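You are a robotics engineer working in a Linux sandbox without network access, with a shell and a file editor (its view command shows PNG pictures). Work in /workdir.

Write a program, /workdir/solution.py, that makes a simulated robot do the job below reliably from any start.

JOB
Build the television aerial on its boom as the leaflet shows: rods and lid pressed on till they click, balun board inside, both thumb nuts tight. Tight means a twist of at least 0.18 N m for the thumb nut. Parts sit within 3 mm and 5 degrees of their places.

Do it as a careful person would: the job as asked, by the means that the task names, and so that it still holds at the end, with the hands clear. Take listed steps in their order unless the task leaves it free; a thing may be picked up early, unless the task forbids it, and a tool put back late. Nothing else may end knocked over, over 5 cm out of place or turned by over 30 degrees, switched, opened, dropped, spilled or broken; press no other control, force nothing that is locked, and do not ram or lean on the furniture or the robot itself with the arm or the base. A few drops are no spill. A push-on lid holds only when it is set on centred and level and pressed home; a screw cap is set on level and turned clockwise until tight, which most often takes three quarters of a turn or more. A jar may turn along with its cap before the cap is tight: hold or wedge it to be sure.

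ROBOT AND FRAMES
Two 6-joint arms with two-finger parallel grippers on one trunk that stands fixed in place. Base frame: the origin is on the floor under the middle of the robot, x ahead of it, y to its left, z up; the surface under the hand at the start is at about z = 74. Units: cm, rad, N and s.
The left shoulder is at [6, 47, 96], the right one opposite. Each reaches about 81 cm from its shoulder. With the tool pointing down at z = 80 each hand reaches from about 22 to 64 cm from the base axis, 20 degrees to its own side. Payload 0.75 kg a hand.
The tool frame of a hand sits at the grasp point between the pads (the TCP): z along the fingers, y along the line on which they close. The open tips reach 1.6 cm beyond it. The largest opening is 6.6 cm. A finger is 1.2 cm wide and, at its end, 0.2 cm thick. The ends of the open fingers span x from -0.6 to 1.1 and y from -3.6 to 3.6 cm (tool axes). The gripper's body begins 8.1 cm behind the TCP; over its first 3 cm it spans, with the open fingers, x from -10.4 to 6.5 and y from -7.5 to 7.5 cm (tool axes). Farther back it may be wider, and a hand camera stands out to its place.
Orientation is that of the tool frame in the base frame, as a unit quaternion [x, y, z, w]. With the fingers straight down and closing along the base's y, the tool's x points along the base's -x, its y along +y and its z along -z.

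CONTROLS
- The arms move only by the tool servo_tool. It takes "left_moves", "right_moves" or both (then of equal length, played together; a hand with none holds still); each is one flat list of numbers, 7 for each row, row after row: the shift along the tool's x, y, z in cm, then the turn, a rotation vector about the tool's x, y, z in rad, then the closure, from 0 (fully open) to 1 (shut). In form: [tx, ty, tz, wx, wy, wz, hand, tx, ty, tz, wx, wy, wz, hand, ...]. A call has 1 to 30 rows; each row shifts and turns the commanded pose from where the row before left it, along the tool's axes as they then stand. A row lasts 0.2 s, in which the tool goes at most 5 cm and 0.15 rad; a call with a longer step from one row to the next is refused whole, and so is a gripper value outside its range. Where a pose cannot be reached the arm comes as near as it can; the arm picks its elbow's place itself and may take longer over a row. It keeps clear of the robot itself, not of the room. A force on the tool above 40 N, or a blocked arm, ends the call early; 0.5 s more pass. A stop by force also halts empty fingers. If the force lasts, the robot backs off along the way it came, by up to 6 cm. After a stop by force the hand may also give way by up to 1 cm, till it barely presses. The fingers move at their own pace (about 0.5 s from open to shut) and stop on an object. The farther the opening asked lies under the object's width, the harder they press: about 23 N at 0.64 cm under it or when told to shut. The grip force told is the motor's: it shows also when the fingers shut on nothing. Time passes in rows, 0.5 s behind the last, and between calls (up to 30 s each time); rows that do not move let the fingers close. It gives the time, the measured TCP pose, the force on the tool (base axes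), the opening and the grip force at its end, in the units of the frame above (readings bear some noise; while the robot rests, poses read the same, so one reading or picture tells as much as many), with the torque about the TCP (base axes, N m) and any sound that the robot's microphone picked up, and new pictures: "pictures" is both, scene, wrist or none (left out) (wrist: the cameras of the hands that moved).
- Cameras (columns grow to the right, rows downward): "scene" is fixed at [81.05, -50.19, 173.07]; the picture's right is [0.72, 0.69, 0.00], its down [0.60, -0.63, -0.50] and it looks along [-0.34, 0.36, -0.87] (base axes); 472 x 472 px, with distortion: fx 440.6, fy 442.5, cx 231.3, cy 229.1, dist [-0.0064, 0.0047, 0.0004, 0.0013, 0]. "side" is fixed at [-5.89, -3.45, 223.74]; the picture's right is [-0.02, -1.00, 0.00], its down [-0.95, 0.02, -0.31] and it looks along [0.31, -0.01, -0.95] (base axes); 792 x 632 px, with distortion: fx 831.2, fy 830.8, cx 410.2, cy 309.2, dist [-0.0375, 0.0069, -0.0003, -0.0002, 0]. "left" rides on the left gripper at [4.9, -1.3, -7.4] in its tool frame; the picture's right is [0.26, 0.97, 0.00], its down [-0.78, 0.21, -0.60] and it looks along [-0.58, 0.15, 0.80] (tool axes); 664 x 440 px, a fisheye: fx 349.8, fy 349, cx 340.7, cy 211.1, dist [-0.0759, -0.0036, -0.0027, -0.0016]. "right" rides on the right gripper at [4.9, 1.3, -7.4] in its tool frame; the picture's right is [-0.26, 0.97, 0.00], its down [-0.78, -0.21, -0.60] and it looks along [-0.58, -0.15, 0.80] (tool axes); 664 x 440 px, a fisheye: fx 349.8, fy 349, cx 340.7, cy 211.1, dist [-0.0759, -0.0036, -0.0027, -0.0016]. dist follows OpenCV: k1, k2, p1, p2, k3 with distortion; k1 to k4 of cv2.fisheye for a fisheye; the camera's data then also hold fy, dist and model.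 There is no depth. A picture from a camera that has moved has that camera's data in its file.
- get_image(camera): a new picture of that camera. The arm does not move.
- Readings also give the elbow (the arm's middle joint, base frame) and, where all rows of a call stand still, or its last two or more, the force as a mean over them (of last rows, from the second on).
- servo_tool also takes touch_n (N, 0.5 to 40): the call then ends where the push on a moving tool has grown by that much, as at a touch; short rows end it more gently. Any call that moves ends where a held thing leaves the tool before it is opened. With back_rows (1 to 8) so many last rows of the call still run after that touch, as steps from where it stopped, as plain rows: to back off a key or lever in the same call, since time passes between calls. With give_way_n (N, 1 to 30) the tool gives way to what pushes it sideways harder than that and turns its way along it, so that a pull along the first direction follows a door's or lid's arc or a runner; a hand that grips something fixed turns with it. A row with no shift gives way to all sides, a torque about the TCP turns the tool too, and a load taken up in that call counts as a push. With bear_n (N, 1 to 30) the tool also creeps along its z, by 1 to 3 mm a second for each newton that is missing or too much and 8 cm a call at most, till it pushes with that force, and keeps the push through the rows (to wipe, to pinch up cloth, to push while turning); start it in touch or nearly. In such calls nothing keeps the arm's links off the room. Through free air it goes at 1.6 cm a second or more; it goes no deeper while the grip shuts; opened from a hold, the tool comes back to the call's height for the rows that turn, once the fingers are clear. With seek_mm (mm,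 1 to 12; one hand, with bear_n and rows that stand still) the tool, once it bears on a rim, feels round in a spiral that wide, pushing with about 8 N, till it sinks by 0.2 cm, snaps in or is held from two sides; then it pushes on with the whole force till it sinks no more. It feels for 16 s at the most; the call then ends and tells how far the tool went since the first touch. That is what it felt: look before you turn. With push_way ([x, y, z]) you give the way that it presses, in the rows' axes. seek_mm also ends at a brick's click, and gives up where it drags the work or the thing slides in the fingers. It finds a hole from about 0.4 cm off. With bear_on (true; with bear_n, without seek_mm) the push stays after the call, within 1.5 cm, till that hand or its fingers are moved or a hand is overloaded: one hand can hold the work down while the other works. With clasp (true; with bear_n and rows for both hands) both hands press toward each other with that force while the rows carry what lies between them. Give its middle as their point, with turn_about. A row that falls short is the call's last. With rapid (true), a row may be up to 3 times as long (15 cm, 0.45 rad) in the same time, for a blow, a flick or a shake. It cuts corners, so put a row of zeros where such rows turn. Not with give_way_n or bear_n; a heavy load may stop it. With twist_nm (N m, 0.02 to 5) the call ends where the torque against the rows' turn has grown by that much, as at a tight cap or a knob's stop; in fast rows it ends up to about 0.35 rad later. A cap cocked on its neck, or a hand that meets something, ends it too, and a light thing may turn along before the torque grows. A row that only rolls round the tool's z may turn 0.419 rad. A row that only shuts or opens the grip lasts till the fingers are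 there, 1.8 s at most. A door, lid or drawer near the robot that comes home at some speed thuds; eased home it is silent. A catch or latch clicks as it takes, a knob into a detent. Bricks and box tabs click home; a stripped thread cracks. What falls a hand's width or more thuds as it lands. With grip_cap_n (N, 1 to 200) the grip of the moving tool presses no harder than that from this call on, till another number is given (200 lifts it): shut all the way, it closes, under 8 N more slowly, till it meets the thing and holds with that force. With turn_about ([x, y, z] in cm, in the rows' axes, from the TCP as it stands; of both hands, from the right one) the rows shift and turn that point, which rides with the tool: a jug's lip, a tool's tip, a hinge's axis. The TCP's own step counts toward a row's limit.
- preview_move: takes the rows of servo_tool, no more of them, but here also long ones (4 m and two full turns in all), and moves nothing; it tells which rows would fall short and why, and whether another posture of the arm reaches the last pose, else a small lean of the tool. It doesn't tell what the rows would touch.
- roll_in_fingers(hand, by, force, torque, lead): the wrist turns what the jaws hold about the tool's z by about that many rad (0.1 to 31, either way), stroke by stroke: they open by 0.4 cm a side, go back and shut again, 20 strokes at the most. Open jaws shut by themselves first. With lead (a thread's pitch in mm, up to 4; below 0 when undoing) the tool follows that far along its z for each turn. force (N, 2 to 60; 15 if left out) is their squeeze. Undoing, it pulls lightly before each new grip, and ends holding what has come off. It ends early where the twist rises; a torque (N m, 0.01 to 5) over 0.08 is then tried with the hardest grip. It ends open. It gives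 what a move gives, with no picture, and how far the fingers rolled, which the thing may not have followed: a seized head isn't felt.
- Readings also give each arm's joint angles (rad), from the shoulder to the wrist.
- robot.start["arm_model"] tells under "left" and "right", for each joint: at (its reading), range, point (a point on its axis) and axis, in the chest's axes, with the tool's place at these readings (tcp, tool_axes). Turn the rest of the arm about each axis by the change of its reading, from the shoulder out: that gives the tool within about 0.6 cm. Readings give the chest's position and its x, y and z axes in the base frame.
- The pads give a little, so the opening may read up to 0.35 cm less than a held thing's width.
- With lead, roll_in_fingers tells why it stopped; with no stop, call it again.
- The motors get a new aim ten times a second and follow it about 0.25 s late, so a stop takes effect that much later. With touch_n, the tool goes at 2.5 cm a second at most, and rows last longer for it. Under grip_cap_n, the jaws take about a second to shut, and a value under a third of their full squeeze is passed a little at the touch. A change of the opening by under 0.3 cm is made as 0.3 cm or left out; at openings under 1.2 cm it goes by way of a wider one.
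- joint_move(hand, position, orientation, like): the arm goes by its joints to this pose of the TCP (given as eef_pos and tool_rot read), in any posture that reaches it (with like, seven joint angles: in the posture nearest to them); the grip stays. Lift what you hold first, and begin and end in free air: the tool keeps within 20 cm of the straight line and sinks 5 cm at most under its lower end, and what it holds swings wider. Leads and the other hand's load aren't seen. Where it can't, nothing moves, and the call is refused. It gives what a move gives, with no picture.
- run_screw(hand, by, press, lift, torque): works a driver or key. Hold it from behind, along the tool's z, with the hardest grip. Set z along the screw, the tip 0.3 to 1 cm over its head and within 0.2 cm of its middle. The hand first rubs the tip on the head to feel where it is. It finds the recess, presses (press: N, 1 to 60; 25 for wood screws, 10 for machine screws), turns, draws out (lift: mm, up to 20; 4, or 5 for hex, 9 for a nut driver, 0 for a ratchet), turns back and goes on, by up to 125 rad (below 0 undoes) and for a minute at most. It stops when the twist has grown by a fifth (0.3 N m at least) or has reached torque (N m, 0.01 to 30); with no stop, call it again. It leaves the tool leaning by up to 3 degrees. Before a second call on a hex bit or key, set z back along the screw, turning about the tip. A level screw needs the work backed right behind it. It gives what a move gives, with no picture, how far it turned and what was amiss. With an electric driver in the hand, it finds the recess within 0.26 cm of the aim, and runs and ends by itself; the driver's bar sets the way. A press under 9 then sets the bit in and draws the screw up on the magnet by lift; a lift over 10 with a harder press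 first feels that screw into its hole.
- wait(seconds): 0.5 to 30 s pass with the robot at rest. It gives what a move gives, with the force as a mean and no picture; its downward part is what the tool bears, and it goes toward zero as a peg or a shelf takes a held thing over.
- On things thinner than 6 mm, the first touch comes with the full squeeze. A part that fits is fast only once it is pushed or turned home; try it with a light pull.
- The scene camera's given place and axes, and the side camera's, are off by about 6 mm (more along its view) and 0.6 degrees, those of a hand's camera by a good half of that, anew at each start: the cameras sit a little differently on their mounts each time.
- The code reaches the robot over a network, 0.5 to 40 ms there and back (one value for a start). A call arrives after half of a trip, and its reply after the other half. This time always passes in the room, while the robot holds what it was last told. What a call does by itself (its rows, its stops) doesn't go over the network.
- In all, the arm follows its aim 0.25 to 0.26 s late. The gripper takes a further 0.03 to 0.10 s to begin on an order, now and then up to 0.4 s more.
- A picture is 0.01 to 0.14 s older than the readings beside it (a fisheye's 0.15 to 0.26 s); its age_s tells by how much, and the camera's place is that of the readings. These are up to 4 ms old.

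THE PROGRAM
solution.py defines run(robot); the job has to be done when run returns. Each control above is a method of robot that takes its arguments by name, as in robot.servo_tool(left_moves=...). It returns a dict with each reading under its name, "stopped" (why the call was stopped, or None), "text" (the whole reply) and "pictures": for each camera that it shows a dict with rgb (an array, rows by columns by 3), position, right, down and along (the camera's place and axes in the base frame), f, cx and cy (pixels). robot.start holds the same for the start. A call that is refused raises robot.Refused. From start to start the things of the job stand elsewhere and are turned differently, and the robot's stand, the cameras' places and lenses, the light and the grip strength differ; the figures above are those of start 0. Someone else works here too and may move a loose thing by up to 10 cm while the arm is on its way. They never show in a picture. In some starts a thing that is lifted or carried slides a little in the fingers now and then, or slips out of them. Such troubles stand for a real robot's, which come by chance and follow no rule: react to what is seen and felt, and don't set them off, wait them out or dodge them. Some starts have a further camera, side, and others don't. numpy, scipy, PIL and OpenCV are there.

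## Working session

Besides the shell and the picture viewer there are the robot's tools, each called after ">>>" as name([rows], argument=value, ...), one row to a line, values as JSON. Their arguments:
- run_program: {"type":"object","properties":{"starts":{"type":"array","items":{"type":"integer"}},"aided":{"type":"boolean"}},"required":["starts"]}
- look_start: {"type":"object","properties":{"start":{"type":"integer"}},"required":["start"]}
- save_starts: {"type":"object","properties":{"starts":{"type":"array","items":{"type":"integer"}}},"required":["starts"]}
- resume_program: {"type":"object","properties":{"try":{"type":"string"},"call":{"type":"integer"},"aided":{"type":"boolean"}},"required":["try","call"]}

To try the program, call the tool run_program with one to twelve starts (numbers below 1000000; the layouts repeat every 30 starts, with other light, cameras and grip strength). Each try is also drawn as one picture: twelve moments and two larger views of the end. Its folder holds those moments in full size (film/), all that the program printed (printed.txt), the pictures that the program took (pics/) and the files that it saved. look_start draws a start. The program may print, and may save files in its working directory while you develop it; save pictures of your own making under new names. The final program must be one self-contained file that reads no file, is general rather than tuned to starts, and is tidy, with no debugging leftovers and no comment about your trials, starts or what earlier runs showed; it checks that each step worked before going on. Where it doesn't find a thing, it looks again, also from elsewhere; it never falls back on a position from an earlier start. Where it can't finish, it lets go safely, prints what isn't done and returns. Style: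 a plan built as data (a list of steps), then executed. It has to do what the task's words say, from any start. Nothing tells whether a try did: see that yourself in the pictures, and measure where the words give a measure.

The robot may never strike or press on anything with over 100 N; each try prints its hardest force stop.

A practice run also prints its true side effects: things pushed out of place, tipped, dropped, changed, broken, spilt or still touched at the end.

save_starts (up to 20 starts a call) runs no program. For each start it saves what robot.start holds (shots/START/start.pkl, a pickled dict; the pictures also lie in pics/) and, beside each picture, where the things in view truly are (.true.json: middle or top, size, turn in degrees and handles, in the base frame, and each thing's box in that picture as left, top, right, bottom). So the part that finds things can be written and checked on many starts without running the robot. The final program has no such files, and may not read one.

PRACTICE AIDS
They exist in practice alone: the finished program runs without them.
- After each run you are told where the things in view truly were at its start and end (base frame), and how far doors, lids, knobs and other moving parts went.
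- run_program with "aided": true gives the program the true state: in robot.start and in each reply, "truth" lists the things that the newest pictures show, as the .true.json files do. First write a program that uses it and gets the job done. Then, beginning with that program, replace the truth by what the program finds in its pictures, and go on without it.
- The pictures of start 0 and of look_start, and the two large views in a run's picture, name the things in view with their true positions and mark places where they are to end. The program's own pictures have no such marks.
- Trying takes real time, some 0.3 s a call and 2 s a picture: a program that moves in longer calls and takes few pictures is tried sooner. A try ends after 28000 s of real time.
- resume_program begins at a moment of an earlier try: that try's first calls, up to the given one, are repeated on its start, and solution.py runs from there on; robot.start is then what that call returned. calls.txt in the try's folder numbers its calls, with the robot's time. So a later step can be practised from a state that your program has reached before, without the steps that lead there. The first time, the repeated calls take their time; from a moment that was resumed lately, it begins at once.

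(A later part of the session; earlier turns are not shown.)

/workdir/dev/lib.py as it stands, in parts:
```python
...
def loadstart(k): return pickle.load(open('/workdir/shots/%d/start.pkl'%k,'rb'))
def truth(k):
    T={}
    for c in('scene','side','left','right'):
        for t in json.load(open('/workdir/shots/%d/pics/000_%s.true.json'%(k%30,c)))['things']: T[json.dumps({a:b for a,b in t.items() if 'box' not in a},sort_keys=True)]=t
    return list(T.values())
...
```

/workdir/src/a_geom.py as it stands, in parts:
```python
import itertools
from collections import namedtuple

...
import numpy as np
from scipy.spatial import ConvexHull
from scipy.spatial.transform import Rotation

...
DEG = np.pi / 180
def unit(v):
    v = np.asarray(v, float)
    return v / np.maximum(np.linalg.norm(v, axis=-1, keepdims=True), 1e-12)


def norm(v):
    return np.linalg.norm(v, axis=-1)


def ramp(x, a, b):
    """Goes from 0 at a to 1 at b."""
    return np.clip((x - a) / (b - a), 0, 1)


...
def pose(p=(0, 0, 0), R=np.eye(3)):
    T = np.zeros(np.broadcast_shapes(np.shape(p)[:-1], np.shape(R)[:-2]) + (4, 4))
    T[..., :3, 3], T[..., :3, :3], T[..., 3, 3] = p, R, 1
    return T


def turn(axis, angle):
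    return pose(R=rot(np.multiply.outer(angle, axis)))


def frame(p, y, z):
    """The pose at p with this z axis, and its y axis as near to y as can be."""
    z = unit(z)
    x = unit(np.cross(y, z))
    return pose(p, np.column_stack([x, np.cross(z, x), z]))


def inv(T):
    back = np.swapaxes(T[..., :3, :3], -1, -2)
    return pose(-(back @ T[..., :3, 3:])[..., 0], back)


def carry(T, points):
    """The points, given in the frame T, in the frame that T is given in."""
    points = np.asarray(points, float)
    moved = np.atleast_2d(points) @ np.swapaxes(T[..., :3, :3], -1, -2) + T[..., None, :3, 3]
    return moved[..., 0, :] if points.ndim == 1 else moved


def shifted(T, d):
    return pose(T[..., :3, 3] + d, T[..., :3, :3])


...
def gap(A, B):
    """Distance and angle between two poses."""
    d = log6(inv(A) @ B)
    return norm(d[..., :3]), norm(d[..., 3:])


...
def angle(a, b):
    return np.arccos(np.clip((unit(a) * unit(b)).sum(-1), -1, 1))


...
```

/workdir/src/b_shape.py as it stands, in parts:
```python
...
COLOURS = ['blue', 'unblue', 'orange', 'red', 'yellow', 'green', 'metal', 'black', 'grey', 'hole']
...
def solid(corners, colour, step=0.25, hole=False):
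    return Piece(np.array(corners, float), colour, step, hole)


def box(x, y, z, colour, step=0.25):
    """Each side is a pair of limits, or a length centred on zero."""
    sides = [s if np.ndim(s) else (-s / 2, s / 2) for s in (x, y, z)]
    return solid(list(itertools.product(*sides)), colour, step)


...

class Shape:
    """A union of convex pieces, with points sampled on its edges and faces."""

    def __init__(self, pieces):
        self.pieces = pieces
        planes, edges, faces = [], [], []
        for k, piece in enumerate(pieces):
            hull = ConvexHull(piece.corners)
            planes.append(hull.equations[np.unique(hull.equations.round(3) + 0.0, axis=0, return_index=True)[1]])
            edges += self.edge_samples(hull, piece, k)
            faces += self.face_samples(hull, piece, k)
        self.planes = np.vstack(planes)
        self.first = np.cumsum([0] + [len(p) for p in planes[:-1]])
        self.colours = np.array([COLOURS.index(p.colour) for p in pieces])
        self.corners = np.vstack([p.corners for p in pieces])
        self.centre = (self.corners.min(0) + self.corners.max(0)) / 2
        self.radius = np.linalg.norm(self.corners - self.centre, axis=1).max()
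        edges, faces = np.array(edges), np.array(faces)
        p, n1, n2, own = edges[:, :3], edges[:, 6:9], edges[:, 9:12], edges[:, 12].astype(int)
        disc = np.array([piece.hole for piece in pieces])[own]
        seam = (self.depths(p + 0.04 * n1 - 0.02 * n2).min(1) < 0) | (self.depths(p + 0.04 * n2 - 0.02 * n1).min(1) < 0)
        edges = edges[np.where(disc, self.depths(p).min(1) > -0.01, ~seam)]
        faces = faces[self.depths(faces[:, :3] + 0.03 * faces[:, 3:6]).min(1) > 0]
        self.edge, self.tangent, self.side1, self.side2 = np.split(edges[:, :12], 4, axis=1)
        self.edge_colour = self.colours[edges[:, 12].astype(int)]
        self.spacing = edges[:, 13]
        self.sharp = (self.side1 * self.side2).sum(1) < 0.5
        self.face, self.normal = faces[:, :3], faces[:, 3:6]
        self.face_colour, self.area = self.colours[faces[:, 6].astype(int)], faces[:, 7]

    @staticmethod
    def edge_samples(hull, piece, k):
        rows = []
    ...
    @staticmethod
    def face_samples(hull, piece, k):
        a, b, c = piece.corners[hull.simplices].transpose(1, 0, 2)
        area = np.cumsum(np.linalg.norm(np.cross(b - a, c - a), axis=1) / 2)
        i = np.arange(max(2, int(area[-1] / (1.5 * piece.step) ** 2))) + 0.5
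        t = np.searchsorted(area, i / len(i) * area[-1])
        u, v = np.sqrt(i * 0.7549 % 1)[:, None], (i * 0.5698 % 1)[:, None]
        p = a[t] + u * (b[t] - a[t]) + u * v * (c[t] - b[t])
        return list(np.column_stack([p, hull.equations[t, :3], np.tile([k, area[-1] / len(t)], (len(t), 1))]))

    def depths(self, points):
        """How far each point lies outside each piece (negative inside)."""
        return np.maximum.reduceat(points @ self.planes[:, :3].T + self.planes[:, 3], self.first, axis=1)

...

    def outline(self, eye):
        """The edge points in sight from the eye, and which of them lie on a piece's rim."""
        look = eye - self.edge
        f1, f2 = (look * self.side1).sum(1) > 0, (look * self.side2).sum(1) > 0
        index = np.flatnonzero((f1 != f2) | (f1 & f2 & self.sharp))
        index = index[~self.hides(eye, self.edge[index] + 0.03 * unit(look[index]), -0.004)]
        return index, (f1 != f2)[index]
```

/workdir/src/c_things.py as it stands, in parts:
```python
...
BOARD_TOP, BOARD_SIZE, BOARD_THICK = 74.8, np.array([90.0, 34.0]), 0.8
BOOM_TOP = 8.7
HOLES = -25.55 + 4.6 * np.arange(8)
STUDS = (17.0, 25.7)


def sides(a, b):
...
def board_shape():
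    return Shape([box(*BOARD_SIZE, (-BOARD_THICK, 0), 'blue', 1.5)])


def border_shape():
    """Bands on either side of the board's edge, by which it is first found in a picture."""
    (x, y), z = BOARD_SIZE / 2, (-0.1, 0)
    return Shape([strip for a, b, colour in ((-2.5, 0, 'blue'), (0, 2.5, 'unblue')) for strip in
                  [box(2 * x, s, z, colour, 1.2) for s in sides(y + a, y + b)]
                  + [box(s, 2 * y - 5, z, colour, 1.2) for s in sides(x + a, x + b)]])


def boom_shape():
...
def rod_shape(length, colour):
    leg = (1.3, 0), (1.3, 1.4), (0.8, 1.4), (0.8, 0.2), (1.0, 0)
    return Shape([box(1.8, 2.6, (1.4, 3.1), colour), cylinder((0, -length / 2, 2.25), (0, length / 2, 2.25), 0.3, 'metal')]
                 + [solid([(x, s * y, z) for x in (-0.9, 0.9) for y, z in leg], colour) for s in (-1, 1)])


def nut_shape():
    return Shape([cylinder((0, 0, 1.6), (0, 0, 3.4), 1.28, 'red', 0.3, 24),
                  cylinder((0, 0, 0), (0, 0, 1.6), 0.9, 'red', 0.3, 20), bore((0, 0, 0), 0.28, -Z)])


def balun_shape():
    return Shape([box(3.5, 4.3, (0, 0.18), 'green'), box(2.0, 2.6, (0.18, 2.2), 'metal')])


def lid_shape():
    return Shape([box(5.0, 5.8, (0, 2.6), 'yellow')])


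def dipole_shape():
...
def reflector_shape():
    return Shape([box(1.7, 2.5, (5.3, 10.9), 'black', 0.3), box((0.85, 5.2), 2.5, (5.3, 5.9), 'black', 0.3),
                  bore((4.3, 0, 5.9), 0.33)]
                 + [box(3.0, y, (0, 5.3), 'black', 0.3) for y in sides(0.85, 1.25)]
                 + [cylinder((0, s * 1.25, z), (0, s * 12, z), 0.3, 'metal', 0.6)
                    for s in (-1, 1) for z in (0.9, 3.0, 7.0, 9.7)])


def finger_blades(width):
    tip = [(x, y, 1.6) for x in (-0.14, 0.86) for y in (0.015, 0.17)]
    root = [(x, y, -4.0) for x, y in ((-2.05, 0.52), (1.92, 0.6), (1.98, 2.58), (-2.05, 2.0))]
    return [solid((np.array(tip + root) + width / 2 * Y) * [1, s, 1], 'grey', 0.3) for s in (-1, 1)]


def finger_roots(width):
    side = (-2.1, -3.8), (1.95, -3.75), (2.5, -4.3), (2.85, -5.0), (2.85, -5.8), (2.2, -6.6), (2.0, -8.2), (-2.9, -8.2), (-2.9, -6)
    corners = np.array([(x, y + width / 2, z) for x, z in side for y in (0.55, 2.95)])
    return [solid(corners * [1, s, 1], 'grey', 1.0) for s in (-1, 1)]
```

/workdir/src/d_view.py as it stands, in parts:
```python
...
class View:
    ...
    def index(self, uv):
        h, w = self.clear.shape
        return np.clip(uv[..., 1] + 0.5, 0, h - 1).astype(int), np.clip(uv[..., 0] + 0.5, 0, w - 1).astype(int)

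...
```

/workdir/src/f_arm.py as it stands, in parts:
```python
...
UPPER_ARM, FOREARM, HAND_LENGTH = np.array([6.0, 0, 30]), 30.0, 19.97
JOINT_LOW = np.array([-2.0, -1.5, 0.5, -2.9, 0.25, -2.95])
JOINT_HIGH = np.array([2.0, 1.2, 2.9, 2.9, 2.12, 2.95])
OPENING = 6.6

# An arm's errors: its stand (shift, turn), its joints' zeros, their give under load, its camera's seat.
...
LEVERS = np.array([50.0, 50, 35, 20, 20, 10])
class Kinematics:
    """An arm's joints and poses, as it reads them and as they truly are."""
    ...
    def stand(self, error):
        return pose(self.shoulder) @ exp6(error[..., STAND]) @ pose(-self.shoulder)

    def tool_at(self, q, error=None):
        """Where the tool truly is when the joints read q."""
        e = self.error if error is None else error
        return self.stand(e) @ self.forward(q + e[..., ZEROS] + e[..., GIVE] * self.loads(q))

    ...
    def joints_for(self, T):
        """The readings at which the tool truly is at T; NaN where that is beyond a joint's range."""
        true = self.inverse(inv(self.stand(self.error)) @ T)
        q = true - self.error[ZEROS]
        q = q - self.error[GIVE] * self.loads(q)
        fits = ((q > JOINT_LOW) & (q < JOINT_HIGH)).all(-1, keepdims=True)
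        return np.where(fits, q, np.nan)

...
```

View /workdir/pics/m.png

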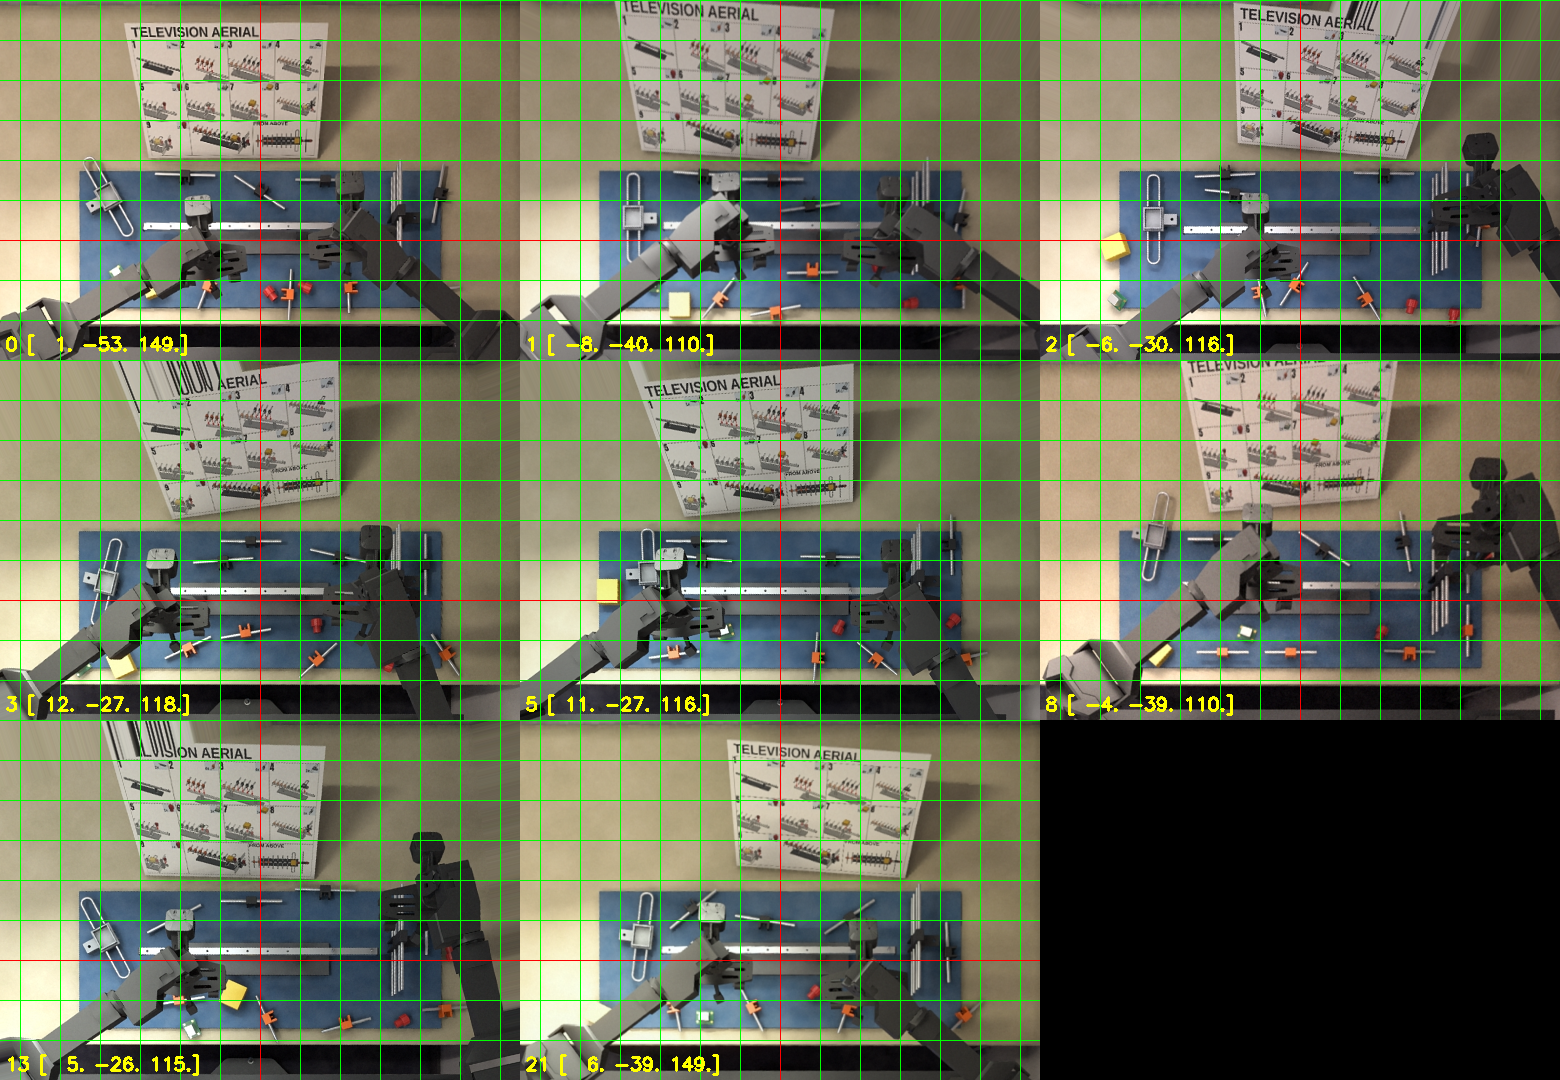

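```bash
cd /workdir
python3 - <<'E'
s=open('/workdir/src/b_shape.py').read()
old=s[s.index('class Shape:'):s.index("        edges, faces = np.array(edges), np.array(faces)")]
new='''class Solid:
    """A union of convex pieces."""

    def __init__(self, pieces):
        self.pieces, self.hulls = pieces, [ConvexHull(piece.corners) for piece in pieces]
        planes = [h.equations[np.unique(h.equations.round(3) + 0.0, axis=0, return_index=True)[1]] for h in self.hulls]
        self.planes, self.first = np.vstack(planes), np.cumsum([0] + [len(p) for p in planes[:-1]])
        self.corners = np.vstack([p.corners for p in pieces])
        self.low, self.high = self.corners.min(0), self.corners.max(0)
        self.centre = (self.low + self.high) / 2
        self.radius = norm(self.corners - self.centre).max()

    def depths(self, points):
        """How far each point lies outside each piece (negative inside)."""
        return np.maximum.reduceat(points @ self.planes[:, :3].T + self.planes[:, 3], self.first, axis=1)

    def clearance(self, points, most=1.5):
        near = points[(np.abs(points - self.centre) < self.high - self.centre + most).all(1)]
        return self.depths(near).min(initial=most)

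    def hides(self, eye, points, grow=0.0):
        """Which of the lines from the eye to the points pass through the solid."""
        start = self.planes[:, :3] @ eye + self.planes[:, 3] - grow
        slope = (points - eye) @ self.planes[:, :3].T
        slope[np.abs(slope) < 1e-9] = 1e-9
        t = -start / slope
        enter = np.maximum.reduceat(np.where(slope < 0, t, 0.0), self.first, axis=1)
        leave = np.minimum.reduceat(np.where(slope > 0, t, 1.0), self.first, axis=1)
        return (np.maximum(enter, 0) < np.minimum(leave, 1)).any(1)


class Shape(Solid):
    """A solid with coloured points sampled on its edges and faces."""

    def __init__(self, pieces):
        super().__init__(pieces)
        edges, faces = [], []
        for k, (hull, piece) in enumerate(zip(self.hulls, pieces)):
            edges += self.edge_samples(hull, piece, k)
            faces += self.face_samples(hull, piece, k)
        self.colours = np.array([COLOURS.index(p.colour) for p in pieces])
'''
s=s.replace(old,new)
a=s.index('    def depths(self, points):',s.index('def face_samples')); b=s.index('    def outline')
s=s[:a]+s[b:]
s=s.replace("""faces[:, 6].astype(int)], faces[:, 7]
""","""faces[:, 6].astype(int)], faces[:, 7]
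        points = np.vstack([self.corners, self.edge, self.face])
        self.cloud = points[np.unique((points / 0.4).round(), axis=0, return_index=True)[1]]
""")
open('/workdir/src/b_shape.py','w').write(s)
s=open('/workdir/src/c_things.py').read()
s=s.rstrip('\n')+'''


@functools.cache
def hand_solid(width):
    """The fingers, and with some room around them the rail, both camera mounts and the wrist."""
    return Solid(finger_blades(width) + finger_roots(width)
                 + [box(7.0, 15.6, (-11.6, -7.8), 'grey'), box((-10.8, 0), 7.4, (-14, -7.8), 'grey'),
                    box((2, 7), 7.0, (-11, -6.4), 'grey'), box(9.6, 9.6, (-24, -8), 'grey')])


# A pinch: the point between the fingers, their closing line, the width there, how far the tips reach past the
# point, a penalty, and the most lean at which the part may be fitted from this hold (None: only carried).
Pinch = namedtuple('Pinch', 'point line width past penalty lean')
Grasp = namedtuple('Grasp', 'T width opening penalty lean')
FINGERTIP = np.array([0.36, 0, 1.6])


class Kind:
    """A sort of part: its shape, how often it looks the same in a turn, how it can lie and how it can be held."""

    def __init__(self, name, shape, folds, downs, pinches):
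        self.name, self.shape, self.folds, self.pinches = name, shape, folds, pinches
        self.rests = [self.resting(unit(down)) for down in downs]

    def resting(self, down):
        T = turn(unit(np.cross(down, -Z) + 1e-9 * Y), angle(down, -Z))
        x, y, _ = carry(T, self.shape.centre)
        return shifted(T, [-x, -y, -carry(T, self.shape.corners)[:, 2].min()])

    def attitudes(self, rest, step):
        """The rest at all headings that look different, so many degrees apart."""
        return turn(Z, np.arange(0, 360 / (self.folds if abs(rest[2, 2]) > 0.99 else 1), step) * DEG) @ rest

    @functools.cached_property
    def grasps(self):
        """The tool's poses in the part's frame, from all round each pinch, that leave the rest of the part free."""
        found = {}
        for point, line, width, past, penalty, lean in self.pinches:
            opening = min(OPENING, round(width + 1.4, 1))
            base = frame(point, line, X if abs(line[2]) > 0.9 else Z)
            for T in base @ turn(Y, np.arange(0, 360, 10) * DEG):
                for T in T @ turn(Z, [0, np.pi]) @ pose(past * Z - FINGERTIP):
                    points = carry(inv(T), self.shape.cloud)
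                    proud = points[np.abs(points[:, 1]) > width / 2 + 0.05]
                    if min(hand_solid(opening).clearance(points), hand_solid(width).clearance(proud)) > 0.19:
                        for twin in turn(Z, np.arange(self.folds) * 2 * np.pi / self.folds) @ T:
                            found.setdefault(tuple(twin.round(3).ravel()), Grasp(twin, width, opening, penalty, lean))
        return list(found.values())


def rod_kind(name, length, colour):
    return Kind(name, rod_shape(length, colour), 2, [-Z, X, Z],
                [Pinch((0, 0, 2.25), X, 1.8, 0.45, 0, 42), Pinch((0, 0, 1.1), Y, 2.6, 0.25, 0, None),
                 Pinch((0.55, 0, 1.1), Y, 2.6, 0.3, 0.6, None)]
                + [Pinch((0, y, 2.25), line, 0.6, 0.35, y, None) for y in (3.0, 5.0) for line in (X, Z)])


SHORT_ROD, LONG_ROD = rod_kind('short rod', 12.5, 'orange'), rod_kind('long rod', 14.8, 'black')
NUT = Kind('thumb nut', nut_shape(), 12, [-Z, X, Z], [Pinch((0, 0, 2.5), Y, 2.56, 0.45, 0, 1)])
LID = Kind('lid', lid_shape(), 2, [-Z, X, Y, Z],
           [Pinch((0, 0, 1.7), Y, 5.8, 0.5, 1, 22), Pinch((0, 0, 1.7), X, 5.0, 0.5, 0, None)])
BALUN = Kind('balun board', balun_shape(), 2, [-Z, Z, (2.02, 0, 0.75), (0, 2.02, 0.85)],
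             [Pinch((0, 0, 1.5), X, 2.0, 0.4, 0, 22), Pinch((0, 0, 1.5), Y, 2.6, 0.4, 0, 22),
              Pinch((0, 0, 0.1), X, 3.5, 0.5, 2, None), Pinch((0, 0, 0.1), Y, 4.3, 0.5, 2, None)])
DIPOLE = Kind('dipole', dipole_shape(), 1, [-Z],
              [Pinch((4.2, 0, 1.1), Y, 2.6, 0.4, 0, 32), Pinch((0, 0, 2.6), X, 4.33, 0.3, 3, None)])
REFLECTOR = Kind('reflector', reflector_shape(), 1, [-Z, (-5.6, 0, 0.65)],
                 [Pinch((0, 0, 9.9), X, 1.7, 0.7, 0, 22), Pinch((0, 0, 8.35), Y, 2.5, 0.3, 2, None)])
KINDS = [REFLECTOR, DIPOLE, LID, BALUN, NUT, SHORT_ROD, LONG_ROD]
BOARD, BORDER, BOOM = board_shape(), border_shape(), boom_shape()
'''
s=s.replace("STUDS = (17.0, 25.7)\n","STUDS = (17.0, 25.7)\nOPENING = 6.6\n")
open('/workdir/src/c_things.py','w').write(s)
s=open('/workdir/src/f_arm.py').read().replace("OPENING = 6.6\n","")
open('/workdir/src/f_arm.py','w').write(s)
s=open('/workdir/src/a_geom.py').read().replace("import itertools\n","import functools\nimport itertools\n").replace("from scipy.spatial import ConvexHull\n","from scipy.sparse import csr_matrix\nfrom scipy.sparse.csgraph import dijkstra\nfrom scipy.spatial import ConvexHull, cKDTree\n")
open('/workdir/src/a_geom.py','w').write(s)
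E
cat > src/g_plan.py <<'E'


# ------------------------------------------------------- free room and routes

MOST_LEAN, LONGEST_REACH = 62 * DEG, 59.9
Hop = namedtuple('Hop', 'arm grasp source target')


def ground(p):
    """The height of the board or the table under points in the board's frame."""
    return np.where((np.abs(p[..., :2]) < BOARD_SIZE / 2).all(-1), 0, -BOARD_THICK)


def raised(T, height):
    return shifted(T, np.multiply.outer(height, Z))


class Space:
    """The room that the table, the leaflet behind the board and the given things (shape, pose) leave."""

    def __init__(self, board, things):
        self.board, self.back = board, inv(board)
        self.cloud = np.vstack([carry(board, BOARD.edge)] + [carry(T, shape.cloud) for shape, T in things])

    def clearance(self, body, T, floor=True):
        p = carry(self.back @ T, body.corners)
        leaflet = (0.85 * (20 + 0.6 * p[:, 2] - p[:, 1]))[np.abs(p[:, 0]) < 37].min(initial=9)
        return min(leaflet, (p[:, 2] - ground(p)).min() if floor else 9, body.clearance((self.cloud - T[:3, 3]) @ T[:3, :3]))

    def arm_clearance(self, arm, q, T, width):
        room = self.clearance(hand_solid(width), T)
        wrist = T[:3, 3] - HAND_LENGTH * T[:3, 2]
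        if wrist[2] < BOARD_TOP + 21:
            forearm, p = arm.links(q)[2][:3, 3] - wrist, self.cloud - wrist
            room = min(room, norm(p - np.outer(np.clip(p @ forearm / FOREARM ** 2, 0, 1), forearm)).min() - 4.5)
        return room

    def free(self, arm, q, need, width, load=None):
        """Whether the arm and its load (shape, pose in the tool's frame) have the needed room in all these postures."""
        if np.isnan(q).any():
            return False
        return all(self.arm_clearance(arm, joints, T, width) > room
                   and (load is None or self.clearance(load[0], T @ load[1]) > room)
                   for joints, T, room in zip(q, arm.tool_at(q), np.broadcast_to(need, len(q))))

    def ways_out(self, arm, T):
        home = unit((arm.shoulder - T[:3, 3]) * [1, 1, 0])
        return [unit(way) for way in (Z + 0.15 * home, Z - 2 * T[:3, 2], Z + home, Z - X, 0.4 * Z - X)]

    def can_leave(self, arm, T, width, load=None):
        steps = np.array([2, 4, 6.5, 9, 12])
        return any(self.free(arm, arm.joints_for(shifted(T, np.outer(steps, way))), 0.4 + 0.06 * steps, width, load)
                   for way in self.ways_out(arm, T))

    def route(self, arm, start, end, width, load=None):
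        """Postures that lead clear of everything, and as low as may be, from one posture to another."""
        A, B = arm.tool_at(start), arm.tool_at(end)

        def clear(knots, need):
            knots = np.array(knots)
            if np.isnan(knots).any():
                return False
            parts = [np.linspace(a, b, int(norm((b - a) * LEVERS) / 2.5) + 2)[1:] for a, b in zip(knots, knots[1:])]
            q = np.vstack(parts)
            away = np.minimum(norm((q - start) * LEVERS), norm((q - end) * LEVERS))
            q, away = q[away > 0.5], away[away > 0.5]
            return self.free(arm, q, np.minimum(need, tight + 0.07 * away), width, load)

        def exits(q, T):
            """Straight ways out of a posture, by the height that they reach."""
            found = [(T[2, 3], [q])]
            for way in self.ways_out(arm, T):
                knots = [q]
                for step in arm.joints_for(shifted(T, np.outer(np.arange(3, 25, 3), way))):
                    if not clear([knots[-1], step], 0.9):
                        break
                    knots = knots + [step]
                    found.append((T[2, 3] + 3 * (len(knots) - 1) * way[2], knots))
            return found

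        tight = min([0.35] + [self.arm_clearance(arm, q, T, width) for q, T in ((start, A), (end, B))]
                    + [self.clearance(load[0], T @ load[1]) for T in (A, B) if load]) - 0.1
        if clear([start, end], 1.3):
            return [end]
        pairs = list(itertools.product(exits(start, A), exits(end, B)))
        pairs.sort(key=lambda p: len(p[0][1]) + len(p[1][1]) + 0.25 * abs(p[0][0] - p[1][0]))
        tried = set()
        for (za, out), (zb, back) in pairs:
            key = round(za / 2.5), round(zb / 2.5)
            if key not in tried and clear([out[-1], back[-1]], 1.3):
                return out[1:] + back[::-1]
            tried.add(key)
        return None

    def spots(self, arms, near, count=24):
        """Open places on the board, well within reach."""
        x, y = np.meshgrid(np.arange(-41, 42, 1.5), np.arange(-13.5, 13, 1.5))
        grid = carry(self.board, np.column_stack([x.ravel(), y.ravel(), 0 * x.ravel()]))
        room = cKDTree(self.cloud[self.cloud[:, 2] > BOARD_TOP + 0.3, :2]).query(grid[:, :2])[0]
        far = np.array([norm(grid[:, :2] - arm.shoulder[:2]) for arm in arms])
        cost = 0.5 * np.maximum(7 - room, 0) + 0.15 * np.maximum(far.min(0) - 52, 0) + 0.4 * (np.abs(y.ravel()) > 12.5)
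        cost += 0.02 * norm(grid[:, None] - near).min(1) + 100 * (room < 2.6)
        chosen = []
        for k in range(count):
            i = (cost + (k % 3 > 0) * 0.3 * np.maximum(far.max(0) - 56, 0)).argmin()
            if cost[i] < 100:
                chosen.append((grid[i], cost[i]))
                cost[norm(grid - grid[i]) < 2.9] += 100
        return chosen


def strain(arm, T):
    """How awkward these tool poses are for the arm; infinite where it cannot take them."""
    q = arm.joints_for(T)
    reach = norm(T[..., :3, 3] - HAND_LENGTH * T[..., :3, 2] - arm.stand(arm.error)[:3] @ np.r_[arm.shoulder, 1])
    cost = 1.5 * (angle(T[..., :3, 2], -Z) / (45 * DEG)) ** 2 + 3 * ramp(reach, 55, 60) ** 2
    cost += 2 * ramp(np.minimum(q - JOINT_LOW, JOINT_HIGH - q).min(-1), 0.3, 0) + 0.1 * np.abs(q[..., 5])
    return np.where(np.isnan(cost) | (reach > LONGEST_REACH), np.inf, cost)


def plan_hops(arms, kind, sources, goals, space, later=None, shunned=(), budget=1500):
    """The cheapest chain of carries that takes one of the sources (pose, the space without it) to one of the goals.

    In between, the part is set down on the board to be taken anew; those places and the goals are judged in the
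    later space. The carries form a graph of places and holds, whose links are checked only when a chain uses them."""
    later = later or space
    spots = later.spots(arms, np.array([T[:3, 3] for T in goals + [T for T, _ in sources]]))
    lying = np.concatenate([kind.attitudes(rest, 15) for rest in kind.rests])
    places = np.concatenate([[T for T, _ in sources], goals] + [shifted(lying, p) for p, _ in spots])
    fixed = len(sources) + len(goals)
    toll = np.r_[np.zeros(fixed), np.repeat([cost for _, cost in spots], len(lying)) / 2]
    is_goal = (np.arange(len(places)) >= len(sources)) & (np.arange(len(places)) < fixed)
    grasps = kind.grasps
    held = np.array([g.T for g in grasps])
    limit = np.where(is_goal[:, None], [(g.lean or -1) * DEG for g in grasps], MOST_LEAN)
    at, by = np.nonzero(-places[:, 2, :3] @ held[:, :3, 2].T > np.where(limit < 0, 2, np.cos(limit)))
    tools = places[at] @ held[by]
    lowest = np.zeros(len(at))
    for opening in {g.opening for g in grasps}:
        these = np.array([g.opening == opening for g in grasps])[by]
        lowest[these] = (tools[these, 2, :3] @ hand_solid(opening).corners.T).min(1) + tools[these, 2, 3]
    keep = (lowest > BOARD_TOP + 0.25) | (at < fixed)
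    at, by, tools = at[keep], by[keep], tools[keep]
    base = 5 + toll[at] + np.array([g.penalty for g in grasps])[by] / 2
    cost = np.concatenate([base + strain(arm, tools) * np.where(is_goal[at], 2, 1) for arm in arms])
    at, hold = np.tile(at, len(arms)), np.concatenate([by + k * len(grasps) for k in range(len(arms))])
    at, hold, cost = (a[np.isfinite(cost)] for a in (at, hold, cost))
    size = len(places) + len(arms) * len(grasps)
    graph = csr_matrix((cost, (at, len(places) + hold)), shape=(size, size))

    def parts(node):
        k, g = divmod(node - len(places), len(grasps))
        return arms[k], grasps[g]

    def extra_cost(place, node):
        """What a link costs on top for want of room."""
        (arm, grasp), P = parts(node), places[place]
        T, load = P @ grasp.T, (kind.shape, inv(grasp.T))
        around = sources[place][1] if place < len(sources) else later
        q = arm.joints_for(np.array([T, T @ pose(-2.5 * Z)]))
        if np.isnan(q).any() or not around.free(arm, q[1:], 0.25, grasp.opening):
            return np.inf
        room = around.arm_clearance(arm, q[0], T, grasp.opening)
        if room < 0.2 or place >= fixed and around.clearance(kind.shape, raised(P, 0.1), floor=False) < 0.8:
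            return np.inf
        if not (around.can_leave(arm, T @ pose(-2.5 * Z), grasp.opening)
                and around.can_leave(arm, raised(T, kind.depth if is_goal[place] else 0), grasp.width, load)):
            return np.inf
        return 4 * ramp(room, 0.5, 0.2) + 6 * sum(a is arm and max(gap(S, T)) < 0.5 for a, S in shunned)

    checked = set()
    for _ in range(budget):
        far, before, _ = dijkstra(graph, False, range(len(sources)), True, min_only=True, limit=200)
        chain = [len(sources) + far[len(sources):fixed].argmin()]
        if np.isinf(far[chain[0]]):
            return None
        while chain[0] >= len(sources):
            chain.insert(0, before[chain[0]])
        links = [(min(pair), max(pair)) for pair in zip(chain, chain[1:])]
        fresh = [link for link in sorted(links) if link not in checked]
        if not fresh:
            return chain[0], [Hop(*parts(node), places[a], places[b]) for a, node, b in zip(chain[::2], chain[1::2], chain[2::2])]
        for link in fresh:
            checked.add(link)
            graph[link] += extra_cost(*link)
    return None
E
sed -i 's/self.name, self.shape, self.folds, self.pinches = name, shape, folds, pinches/self.name, self.shape, self.folds, self.pinches = name, shape, folds, pinches\n        self.depth = {"reflector": 5.3}.get(name, 1.8)/' src/c_things.py
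cat > dev/plantest.py <<'E'
exec(open('/workdir/dev/lib.py').read())
NAME={'reflector grid':REFLECTOR,'dipole':DIPOLE,'dipole lid':LID,'balun board':BALUN,'thumb nut':NUT,'short director rod':SHORT_ROD,'long director rod':LONG_ROD}
def layout(k):
    tr=truth(k); b=[t for t in tr if 'job board' in t['name']][0]; B=shifted(turn(Z,b['yaw']*DEG),b['centre']+0.4*Z); parts=[]
    for t in tr:
        if t['name'] not in NAME: continue
        kind=NAME[t['name']]; tilt=t['tilt']; yaw=t['yaw']*DEG
        if 45<tilt<135:
            if kind is NUT: yaw+=np.pi
            elif 'rod' in kind.name and tilt==90: yaw+=3.5*DEG
            R=turn(Z,yaw)@turn(Y,np.pi/2)
        else: R=turn(Z,yaw)@turn(Y,np.pi*(tilt>135))
        c=np.array(t['centre']); T=shifted(R,c-carry(R,kind.shape.centre)); T=raised(T,max(0,-(lambda p:(p[:,2]-ground(p)).min())(carry(inv(B)@T,kind.shape.corners))))
        parts.append([kind,T,False])
    return B,parts
def steps():
    return [(SHORT_ROD,[(x,0,BOOM_TOP-1.4) for x in HOLES[:4]]),(LONG_ROD,[(x,0,BOOM_TOP-1.4) for x in HOLES[4:]]),(DIPOLE,[(12.5,0,7.4)]),(NUT,[(17,0,9.16)]),(BALUN,[(12.5,0,9.1)]),(LID,[(12.5,0,9.47)]),(REFLECTOR,[(21.4,0,3.4)]),(NUT,[(25.7,0,9.3)])]
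if __name__=='__main__':
  t=time.time(); print([(k.name,len(k.grasps),len(k.shape.cloud)) for k in KINDS],time.time()-t)
  for k in map(int,sys.argv[1:]):
    B,parts=layout(k); S=loadstart(k); arms=[Kinematics(S,s) for s in('left','right')]; out=''; t0=time.time(); n=0
    sp=lambda but=None: Space(B,[(BOOM,B)]+[(p[0].shape,p[1]) for p in parts if p is not but])
    for kind,places in steps():
        goals=[B@pose(p) for p in places]; out+=' |'+kind.name[:3]
        while goals:
            src=[p for p in parts if p[0] is kind and not p[2]]; t=time.time()
            r=plan_hops(arms,kind,[(p[1],sp(p)) for p in src],goals,sp()) if src else None
            if r is None: out+=' FAIL%s'%[p[1][:2,3].round().tolist() for p in src]; break
            i,hops=r; n+=len(hops); out+=' '+','.join(h.arm.side[0].upper()+'%d'%round(angle((h.source@h.grasp.T)[:3,2],-Z)/DEG/10)+'%d'%round(angle((h.target@h.grasp.T)[:3,2],-Z)/DEG/10) for h in hops)+('(%.0fs)'%(time.time()-t) if time.time()-t>2 else '')
            src[i][1:]=hops[-1].target,True; goals=[g for g in goals if gap(g,hops[-1].target)[0]>0.1]
    print(k,'hops',n,'%.0fs'%(time.time()-t0),out,flush=True)
E
export OMP_NUM_THREADS=1; python3 dev/plantest.py 0 3
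```

```text
[('reflector', 40, 1761), ('dipole', 57, 1204), ('lid', 144, 568), ('balun board', 220, 217), ('thumb nut', 432, 203), ('short rod', 592, 349), ('long rod', 592, 373)] 0.3885536193847656
0 hops 28 11s  |sho R54,L00 L11,L54,L00 R11,R45,L00 R00,R45,L00 |lon R22 R00,R45,R11 L22,L54,L11(3s) FAIL[[59.0, -4.0]] |dip L11,R11 |thu R45,R00 |bal FAIL[[37.0, 33.0]] |lid L11,R11 |ref R00 |thu R11,R54,R00
3 hops 22 8s  |sho R54,L00 R45,R22 R00,L54,L00 R11,R45,L11 |lon R00 R44 R00,R45,R00 FAIL[[53.0, -4.0]] |dip L11,R00 |thu R36,R00 |bal FAIL[[29.0, 32.0]] |lid L00,R00 |ref R00 |thu FAIL[[38.0, -26.0]]
```

```bash
cd /workdir && python3 - <<'E'
s=open('/workdir/src/g_plan.py').read()
s=s.replace('''def plan_hops(arms, kind, sources, goals, space, later=None, shunned=(), budget=1500):
    """The cheapest chain of carries that takes one of the sources (pose, the space without it) to one of the goals.

    In between, the part is set down on the board to be taken anew; those places and the goals are judged in the
    later space. The carries form a graph of places and holds, whose links are checked only when a chain uses them."""
    later = later or space
    spots = later.spots(arms, np.array([T[:3, 3] for T in goals + [T for T, _ in sources]]))
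    lying = np.concatenate([kind.attitudes(rest, 15) for rest in kind.rests])
    places = np.concatenate([[T for T, _ in sources], goals] + [shifted(lying, p) for p, _ in spots])
    fixed = len(sources) + len(goals)
''','''def plan_hops(arms, kind, sources, goals, space, shunned=(), budget=600):
    """The cheapest chain of carries that takes a part from one of the sources to one of the goals.

    Sources and goals each come with the space around them. In between, the part is set down on the board to be
    taken anew. Places and holds form a graph, whose links are checked for room only when a chain uses them."""
    ends, fixed = sources + goals, len(sources) + len(goals)
    spots = space.spots(arms, np.array([T[:3, 3] for T, _ in ends]))
    lying = np.concatenate([kind.attitudes(rest, 15) for rest in kind.rests])
    places = np.concatenate([[T for T, _ in ends]] + [shifted(lying, p) for p, _ in spots])
''')
s=s.replace('''        around = sources[place][1] if place < len(sources) else later
''','''        around = ends[place][1] if place < fixed else space
        opening = min(grasp.opening, grasp.width + 0.8) if is_goal[place] else grasp.opening
''')
a=s.index("        q = arm.joints_for(np.array([T, T @"); b=s.index("    checked = set()")
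s=s[:a]+s[a:b].replace('grasp.opening','opening')+s[b:]
s=s.replace("return chain[0], [Hop(*parts(node), places[a], places[b]) for a, node, b in zip(chain[::2], chain[1::2], chain[2::2])]",
"hops = [Hop(*parts(node), places[a], places[b]) for a, node, b in zip(chain[::2], chain[1::2], chain[2::2])]\n            return Chain(chain[0], hops, far[chain[-1]])")
s=s.replace("Hop = namedtuple('Hop', 'arm grasp source target')","Hop = namedtuple('Hop', 'arm grasp source target')\nChain = namedtuple('Chain', 'first hops cost')")
open('/workdir/src/g_plan.py','w').write(s)
s=open('/workdir/src/c_things.py').read()
s=s.replace("Pinch((0, 0, 1.5), X, 2.0, 0.4, 0, 22), Pinch((0, 0, 1.5), Y, 2.6, 0.4, 0, 22)","Pinch((0, 0, 1.55), X, 2.0, 0.4, 0, 22), Pinch((0, 0, 1.55), Y, 2.6, 0.4, 0, 22)")
open('/workdir/src/c_things.py','w').write(s)
s=open('/workdir/dev/plantest.py').read()
s=s[:s.index("  for k in map(int")]+'''  show=lambda hops:','.join(h.arm.side[0].upper()+'%d'%round(angle((h.source@h.grasp.T)[:3,2],-Z)/DEG/10)+'%d'%round(angle((h.target@h.grasp.T)[:3,2],-Z)/DEG/10) for h in hops)
  for k in map(int,sys.argv[1:]):
    B,parts=layout(k); S=loadstart(k); arms=[Kinematics(S,s) for s in('left','right')]; out=''; t0=time.time(); n=0
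    sp=lambda but=None,more=[]: Space(B,[(BOOM,B)]+[(p[0].shape,p[1]) for p in parts if p is not but]+more)
    ST=steps(); built=lambda i:[(kd.shape,B@pose(p)) for kd,ps in ST[:i] for p in ps]
    for p in sorted(parts,key=lambda p:-abs(carry(inv(B),p[1][:3,3])[1])):
        i=max(j for j,s in enumerate(ST) if s[0] is p[0]); kind=p[0]; rest=[(o[0].shape,o[1]) for o in parts if any(s[0] is o[0] for s in ST[i+1:])]
        future=Space(B,[(BOOM,B)]+built(i+(len(ST[i][1])>1))+rest); gs=Space(B,[(BOOM,B)]+built(i)); goals=[(B@pose(g),gs) for g in ST[i][1]]
        r=plan_hops(arms,kind,[(p[1],future)],goals,future)
        if r is not None and r.cost<11.5*len(r.hops)+3: continue
        r2=plan_hops(arms,kind,[(p[1],sp(p))],goals,sp(p,built(i+(len(ST[i][1])>1))))
        if r2 is None: out+=' [%s%s stuck %s]'%(kind.name[:3],p[1][:2,3].round(),r is None)
        elif len(r2.hops)>1 and (r is None or r2.cost<r.cost-3): out+=' [%s %s]'%(kind.name[:3],show(r2.hops[:1])); p[1]=r2.hops[0].target; n+=1
    out+=' %.0fs'%(time.time()-t0)
    for kind,places in ST:
        goals=[B@pose(p) for p in places]; out+=' |'+kind.name[:3]
        while goals:
            src=[p for p in parts if p[0] is kind and not p[2]]; t=time.time(); s=sp()
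            r=plan_hops(arms,kind,[(p[1],sp(p)) for p in src],[(g,s) for g in goals],s) if src else None
            if r is None: out+=' FAIL%s'%[p[1][:2,3].round().tolist() for p in src]; break
            i,hops,_=r; n+=len(hops); out+=' '+show(hops)+('(%.0fs)'%(time.time()-t) if time.time()-t>2 else '')
            src[i][1:]=hops[-1].target,True; goals=[g for g in goals if gap(g,hops[-1].target)[0]>0.1]
    print(k,'hops',n,'%.0fs'%(time.time()-t0),out,flush=True)
'''
open('/workdir/dev/plantest.py','w').write(s)
E
export OMP_NUM_THREADS=1; (python3 dev/plantest.py 0 1 2 3 4 > /tmp/a.txt &  python3 dev/plantest.py 5 6 7 8 9 > /tmp/b.txt; wait); cat /tmp/a.txt /tmp/b.txt
```

```text
[('reflector', 40, 1761), ('dipole', 57, 1204), ('lid', 144, 568), ('balun board', 220, 217), ('thumb nut', 432, 203), ('short rod', 592, 349), ('long rod', 592, 373)] 0.40394163131713867
0 hops 27 30s  [lon L22] [lon[59. -4.] stuck True] [thu R45] [dip[56. 35.] stuck True] 21s |sho R54,L00 R45,L00 R11,R54,L00 R22,R54,L00 |lon R22 L45,L11 R00,R54,R11 FAIL[[59.0, -4.0]] |dip FAIL[[56.0, 35.0]] |thu R00 |bal L00,R11 |lid L11,R11 |ref R00 |thu R11,R45,R00
1 hops 32 31s  [lon L44] [lon R11] [thu R36] [dip L00] 20s |sho L54,L00 R54,L00 L45,L00 L11,L54,L00 |lon L00 L54,L11 R00,R54,R11 L11,L45,R33 |dip L11,R11 |thu R00 |bal L00,R00 |lid L11,R00 |ref R00 |thu R45,R00
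2 hops 26 35s  [thu[ 26. -36.] stuck False] [lon L11] [dip[50. 38.] stuck True] [sho[ 49. -43.] stuck True] 25s |sho L45,L00 R54,L00 L00,L54,L00 FAIL[[49.0, -43.0]] |lon R11 L45,L00 R22,R54,L11 L11,R45,R33 |dip FAIL[[50.0, 38.0]] |thu R45,R00 |bal L11,R00 |lid L33,R00 |ref R00 |thu R36,R00
3 hops 27 31s  [thu[ 38. -26.] stuck True] [lon R22] 20s |sho R54,L00 R45,L00 R00,R54,R22 R11,R45,L11(2s) |lon R00 R44 R54,R00 R00,R45,R11 |dip L11,R11 |thu R36,R00 |bal L11,R00 |lid L00,R00 |ref R00 |thu FAIL[[38.0, -26.0]]
4 hops 35 37s  [lon R33] [dip[50. 28.] stuck False] 23s |sho L45,L00 R00,L45,L00 R00,L45,L00 R54,R45,L11(4s) |lon R54,R00 L33,R00 R00,R54,R11 R11,R54,R22 |dip L22,R22 |thu R11,R54,R00 |bal L11,R00 |lid L00,R11 |ref R00 |thu R45,R45,R00
[('reflector', 40, 1761), ('dipole', 57, 1204), ('lid', 144, 568), ('balun board', 220, 217), ('thumb nut', 432, 203), ('short rod', 592, 349), ('long rod', 592, 373)] 0.39548683166503906
5 hops 30 26s  [lon L11] [dip[52. 24.] stuck True] [thu R11] 18s |sho R45,L00 R45,L00 L45,L00 R00,R45,L11 |lon R45,R00 L45,R00 L33,R11 R00,R54,R22 |dip L00,R33(2s) |thu R54,R00 |bal R22 |lid L11,R11 |ref R00 |thu R54,R00
6 hops 28 25s  [lon[65. 18.] stuck True] [lon L11] [dip[56. 34.] stuck True] 17s |sho R00,L11 L54,L00 R45,L00 R00,R45,L11 |lon L45,R22 R22,R54,R33 R11,L54,L22 FAIL[[65.0, 18.0]] |dip L22,R22(2s) |thu R00 |bal L22,R00 |lid L22,R00 |ref R00 |thu R45,R00
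7 hops 26 19s  [lon[65. 12.] stuck True] [lon[65. -6.] stuck True] 12s |sho L54,L00 L45,L00 R45,L11 R11,L54,L22 |lon R00,R45,R11 R11,R45,R11 FAIL[[65.0, 12.0], [65.0, -6.0]] |dip L22,R00 |thu R36,R00 |bal L22,R00 |lid L11,R11 |ref R00 |thu R45,R00
8 hops 24 25s  [dip[61. 33.] stuck True] [thu[ 36. -21.] stuck True] [lon R11] 18s |sho L00 L00 R00,L00 R00,R45,L00 |lon R00 L11,L11 R45,R11 R00,R54,R33 |dip FAIL[[61.0, 33.0]] |thu R00,R45,R00 |bal L22,R00 |lid L00,R11 |ref R00 |thu FAIL[[36.0, -21.0]]
9 hops 28 37s  [lon[61.  1.] stuck True] [dip[53. 40.] stuck True] [thu R54] 23s |sho R11,L00 L54,L00 R45,L00 L11,L45,L00 |lon R11 R22,R45,L00 L11,L54,L11(5s) FAIL[[61.0, 1.0]] |dip L22,R22(2s) |thu R00 |bal L11,R00 |lid L00,R00 |ref R00 |thu R44,R54,R00
```

```bash
cd /workdir && cat > /tmp/t.py <<'E'
__name__='x'; exec(open('/workdir/dev/plantest.py').read())
import collections
for k,xy in((0,(59,-4)),(3,(38,-26)),(6,(65,18)),(7,(65,12)),(7,(65,-6)),(8,(36,-21)),(9,(61,1)),(2,(49,-43)),(2,(26,-36))):
    B,parts=layout(k); S=loadstart(k); arms=[Kinematics(S,s) for s in('left','right')]
    p=min(parts,key=lambda p:norm(p[1][:2,3]-xy)); kind,P=p[:2]
    sp=Space(B,[(BOOM,B)]+[(o[0].shape,o[1]) for o in parts if o is not p]); why=collections.Counter(); best=[]
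    for arm in arms:
        for g in kind.grasps:
            T=P@g.T
            if angle(T[:3,2],-Z)>MOST_LEAN: continue
            if np.isinf(strain(arm,T)): why['reach']+=1; continue
            q=arm.joints_for(T); h=hand_solid(g.opening); c=carry(sp.back@T,h.corners)
            if (c[:,2]-ground(c)).min()<0.2: why['ground']+=1; continue
            if sp.clearance(h,T)<0.2:
                d=h.depths((sp.cloud-T[:3,3])@T[:3,:3]); why['piece%d'%d.min(0).argmin() if d.min()<0.2 else 'leaflet']+=1; best.append(round(float(d.min()),1)); continue
            if sp.arm_clearance(arm,q,T,g.opening)<0.2: why['forearm']+=1; continue
            if not sp.can_leave(arm,T@pose(-2.5*Z),g.opening): why['leave']+=1; continue
            if not sp.can_leave(arm,T,g.width,(kind.shape,inv(g.T))): why['leave2']+=1; continue
            why['ok']+=1
    print(k,kind.name,carry(inv(B),P[:3,3]).round(1),'up',P[:3,2].round(1),dict(why),sorted(best)[-3:])
E
export OMP_NUM_THREADS=1; python3 /tmp/t.py
```

```text
0 long rod [ 1.2 13.   0.9] up [-0.8  0.6  0. ] {'reach': 239, 'piece7': 5, 'piece5': 8, 'ground': 6, 'piece4': 3, 'piece6': 1} [-0.7, -0.5, -0.3]
3 thumb nut [13.9 -8.4  1.3] up [ 1.  -0.1  0. ] {'reach': 100, 'ground': 60, 'piece6': 4, 'ok': 7, 'piece5': 5, 'piece7': 4} [-0.5, -0.3, 0.1]
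6 long rod [-20.   13.7   0. ] up [0. 0. 1.] {'reach': 227, 'piece5': 1, 'ground': 3, 'piece7': 1} [-2.7, -2.3]
7 long rod [-20.   13.7   0. ] up [0. 0. 1.] {'reach': 227, 'piece5': 1, 'ground': 3, 'piece7': 1} [-2.7, -2.3]
7 long rod [-2.  13.7  0. ] up [0. 0. 1.] {'reach': 232} []
8 thumb nut [ 18.8 -10.4   1.3] up [ 0.9 -0.5  0. ] {'reach': 105, 'ground': 55, 'ok': 9, 'piece5': 4, 'piece6': 4, 'piece7': 3} [-0.9, -0.3, 0.1]
9 long rod [ 1.1 14.7  0.9] up [-0.9 -0.5  0. ] {'reach': 242, 'piece5': 6, 'piece4': 7, 'ground': 6, 'piece7': 1} [-0.5, -0.2, -0.1]
2 short rod [45.4  2.6  0.9] up [0.9 0.4 0. ] {'reach': 143, 'ground': 25, 'leave2': 53, 'leave': 1, 'piece5': 10, 'piece1': 6, 'piece0': 6, 'piece6': 6, 'piece7': 12} [0.0, 0.1, 0.2]
2 thumb nut [ 38.8 -20.3   0.9] up [0.8 0.6 0. ] {'reach': 121, 'ground': 52, 'piece5': 4, 'ok': 2, 'piece7': 1} [-2.0, -1.7, -0.1]
```

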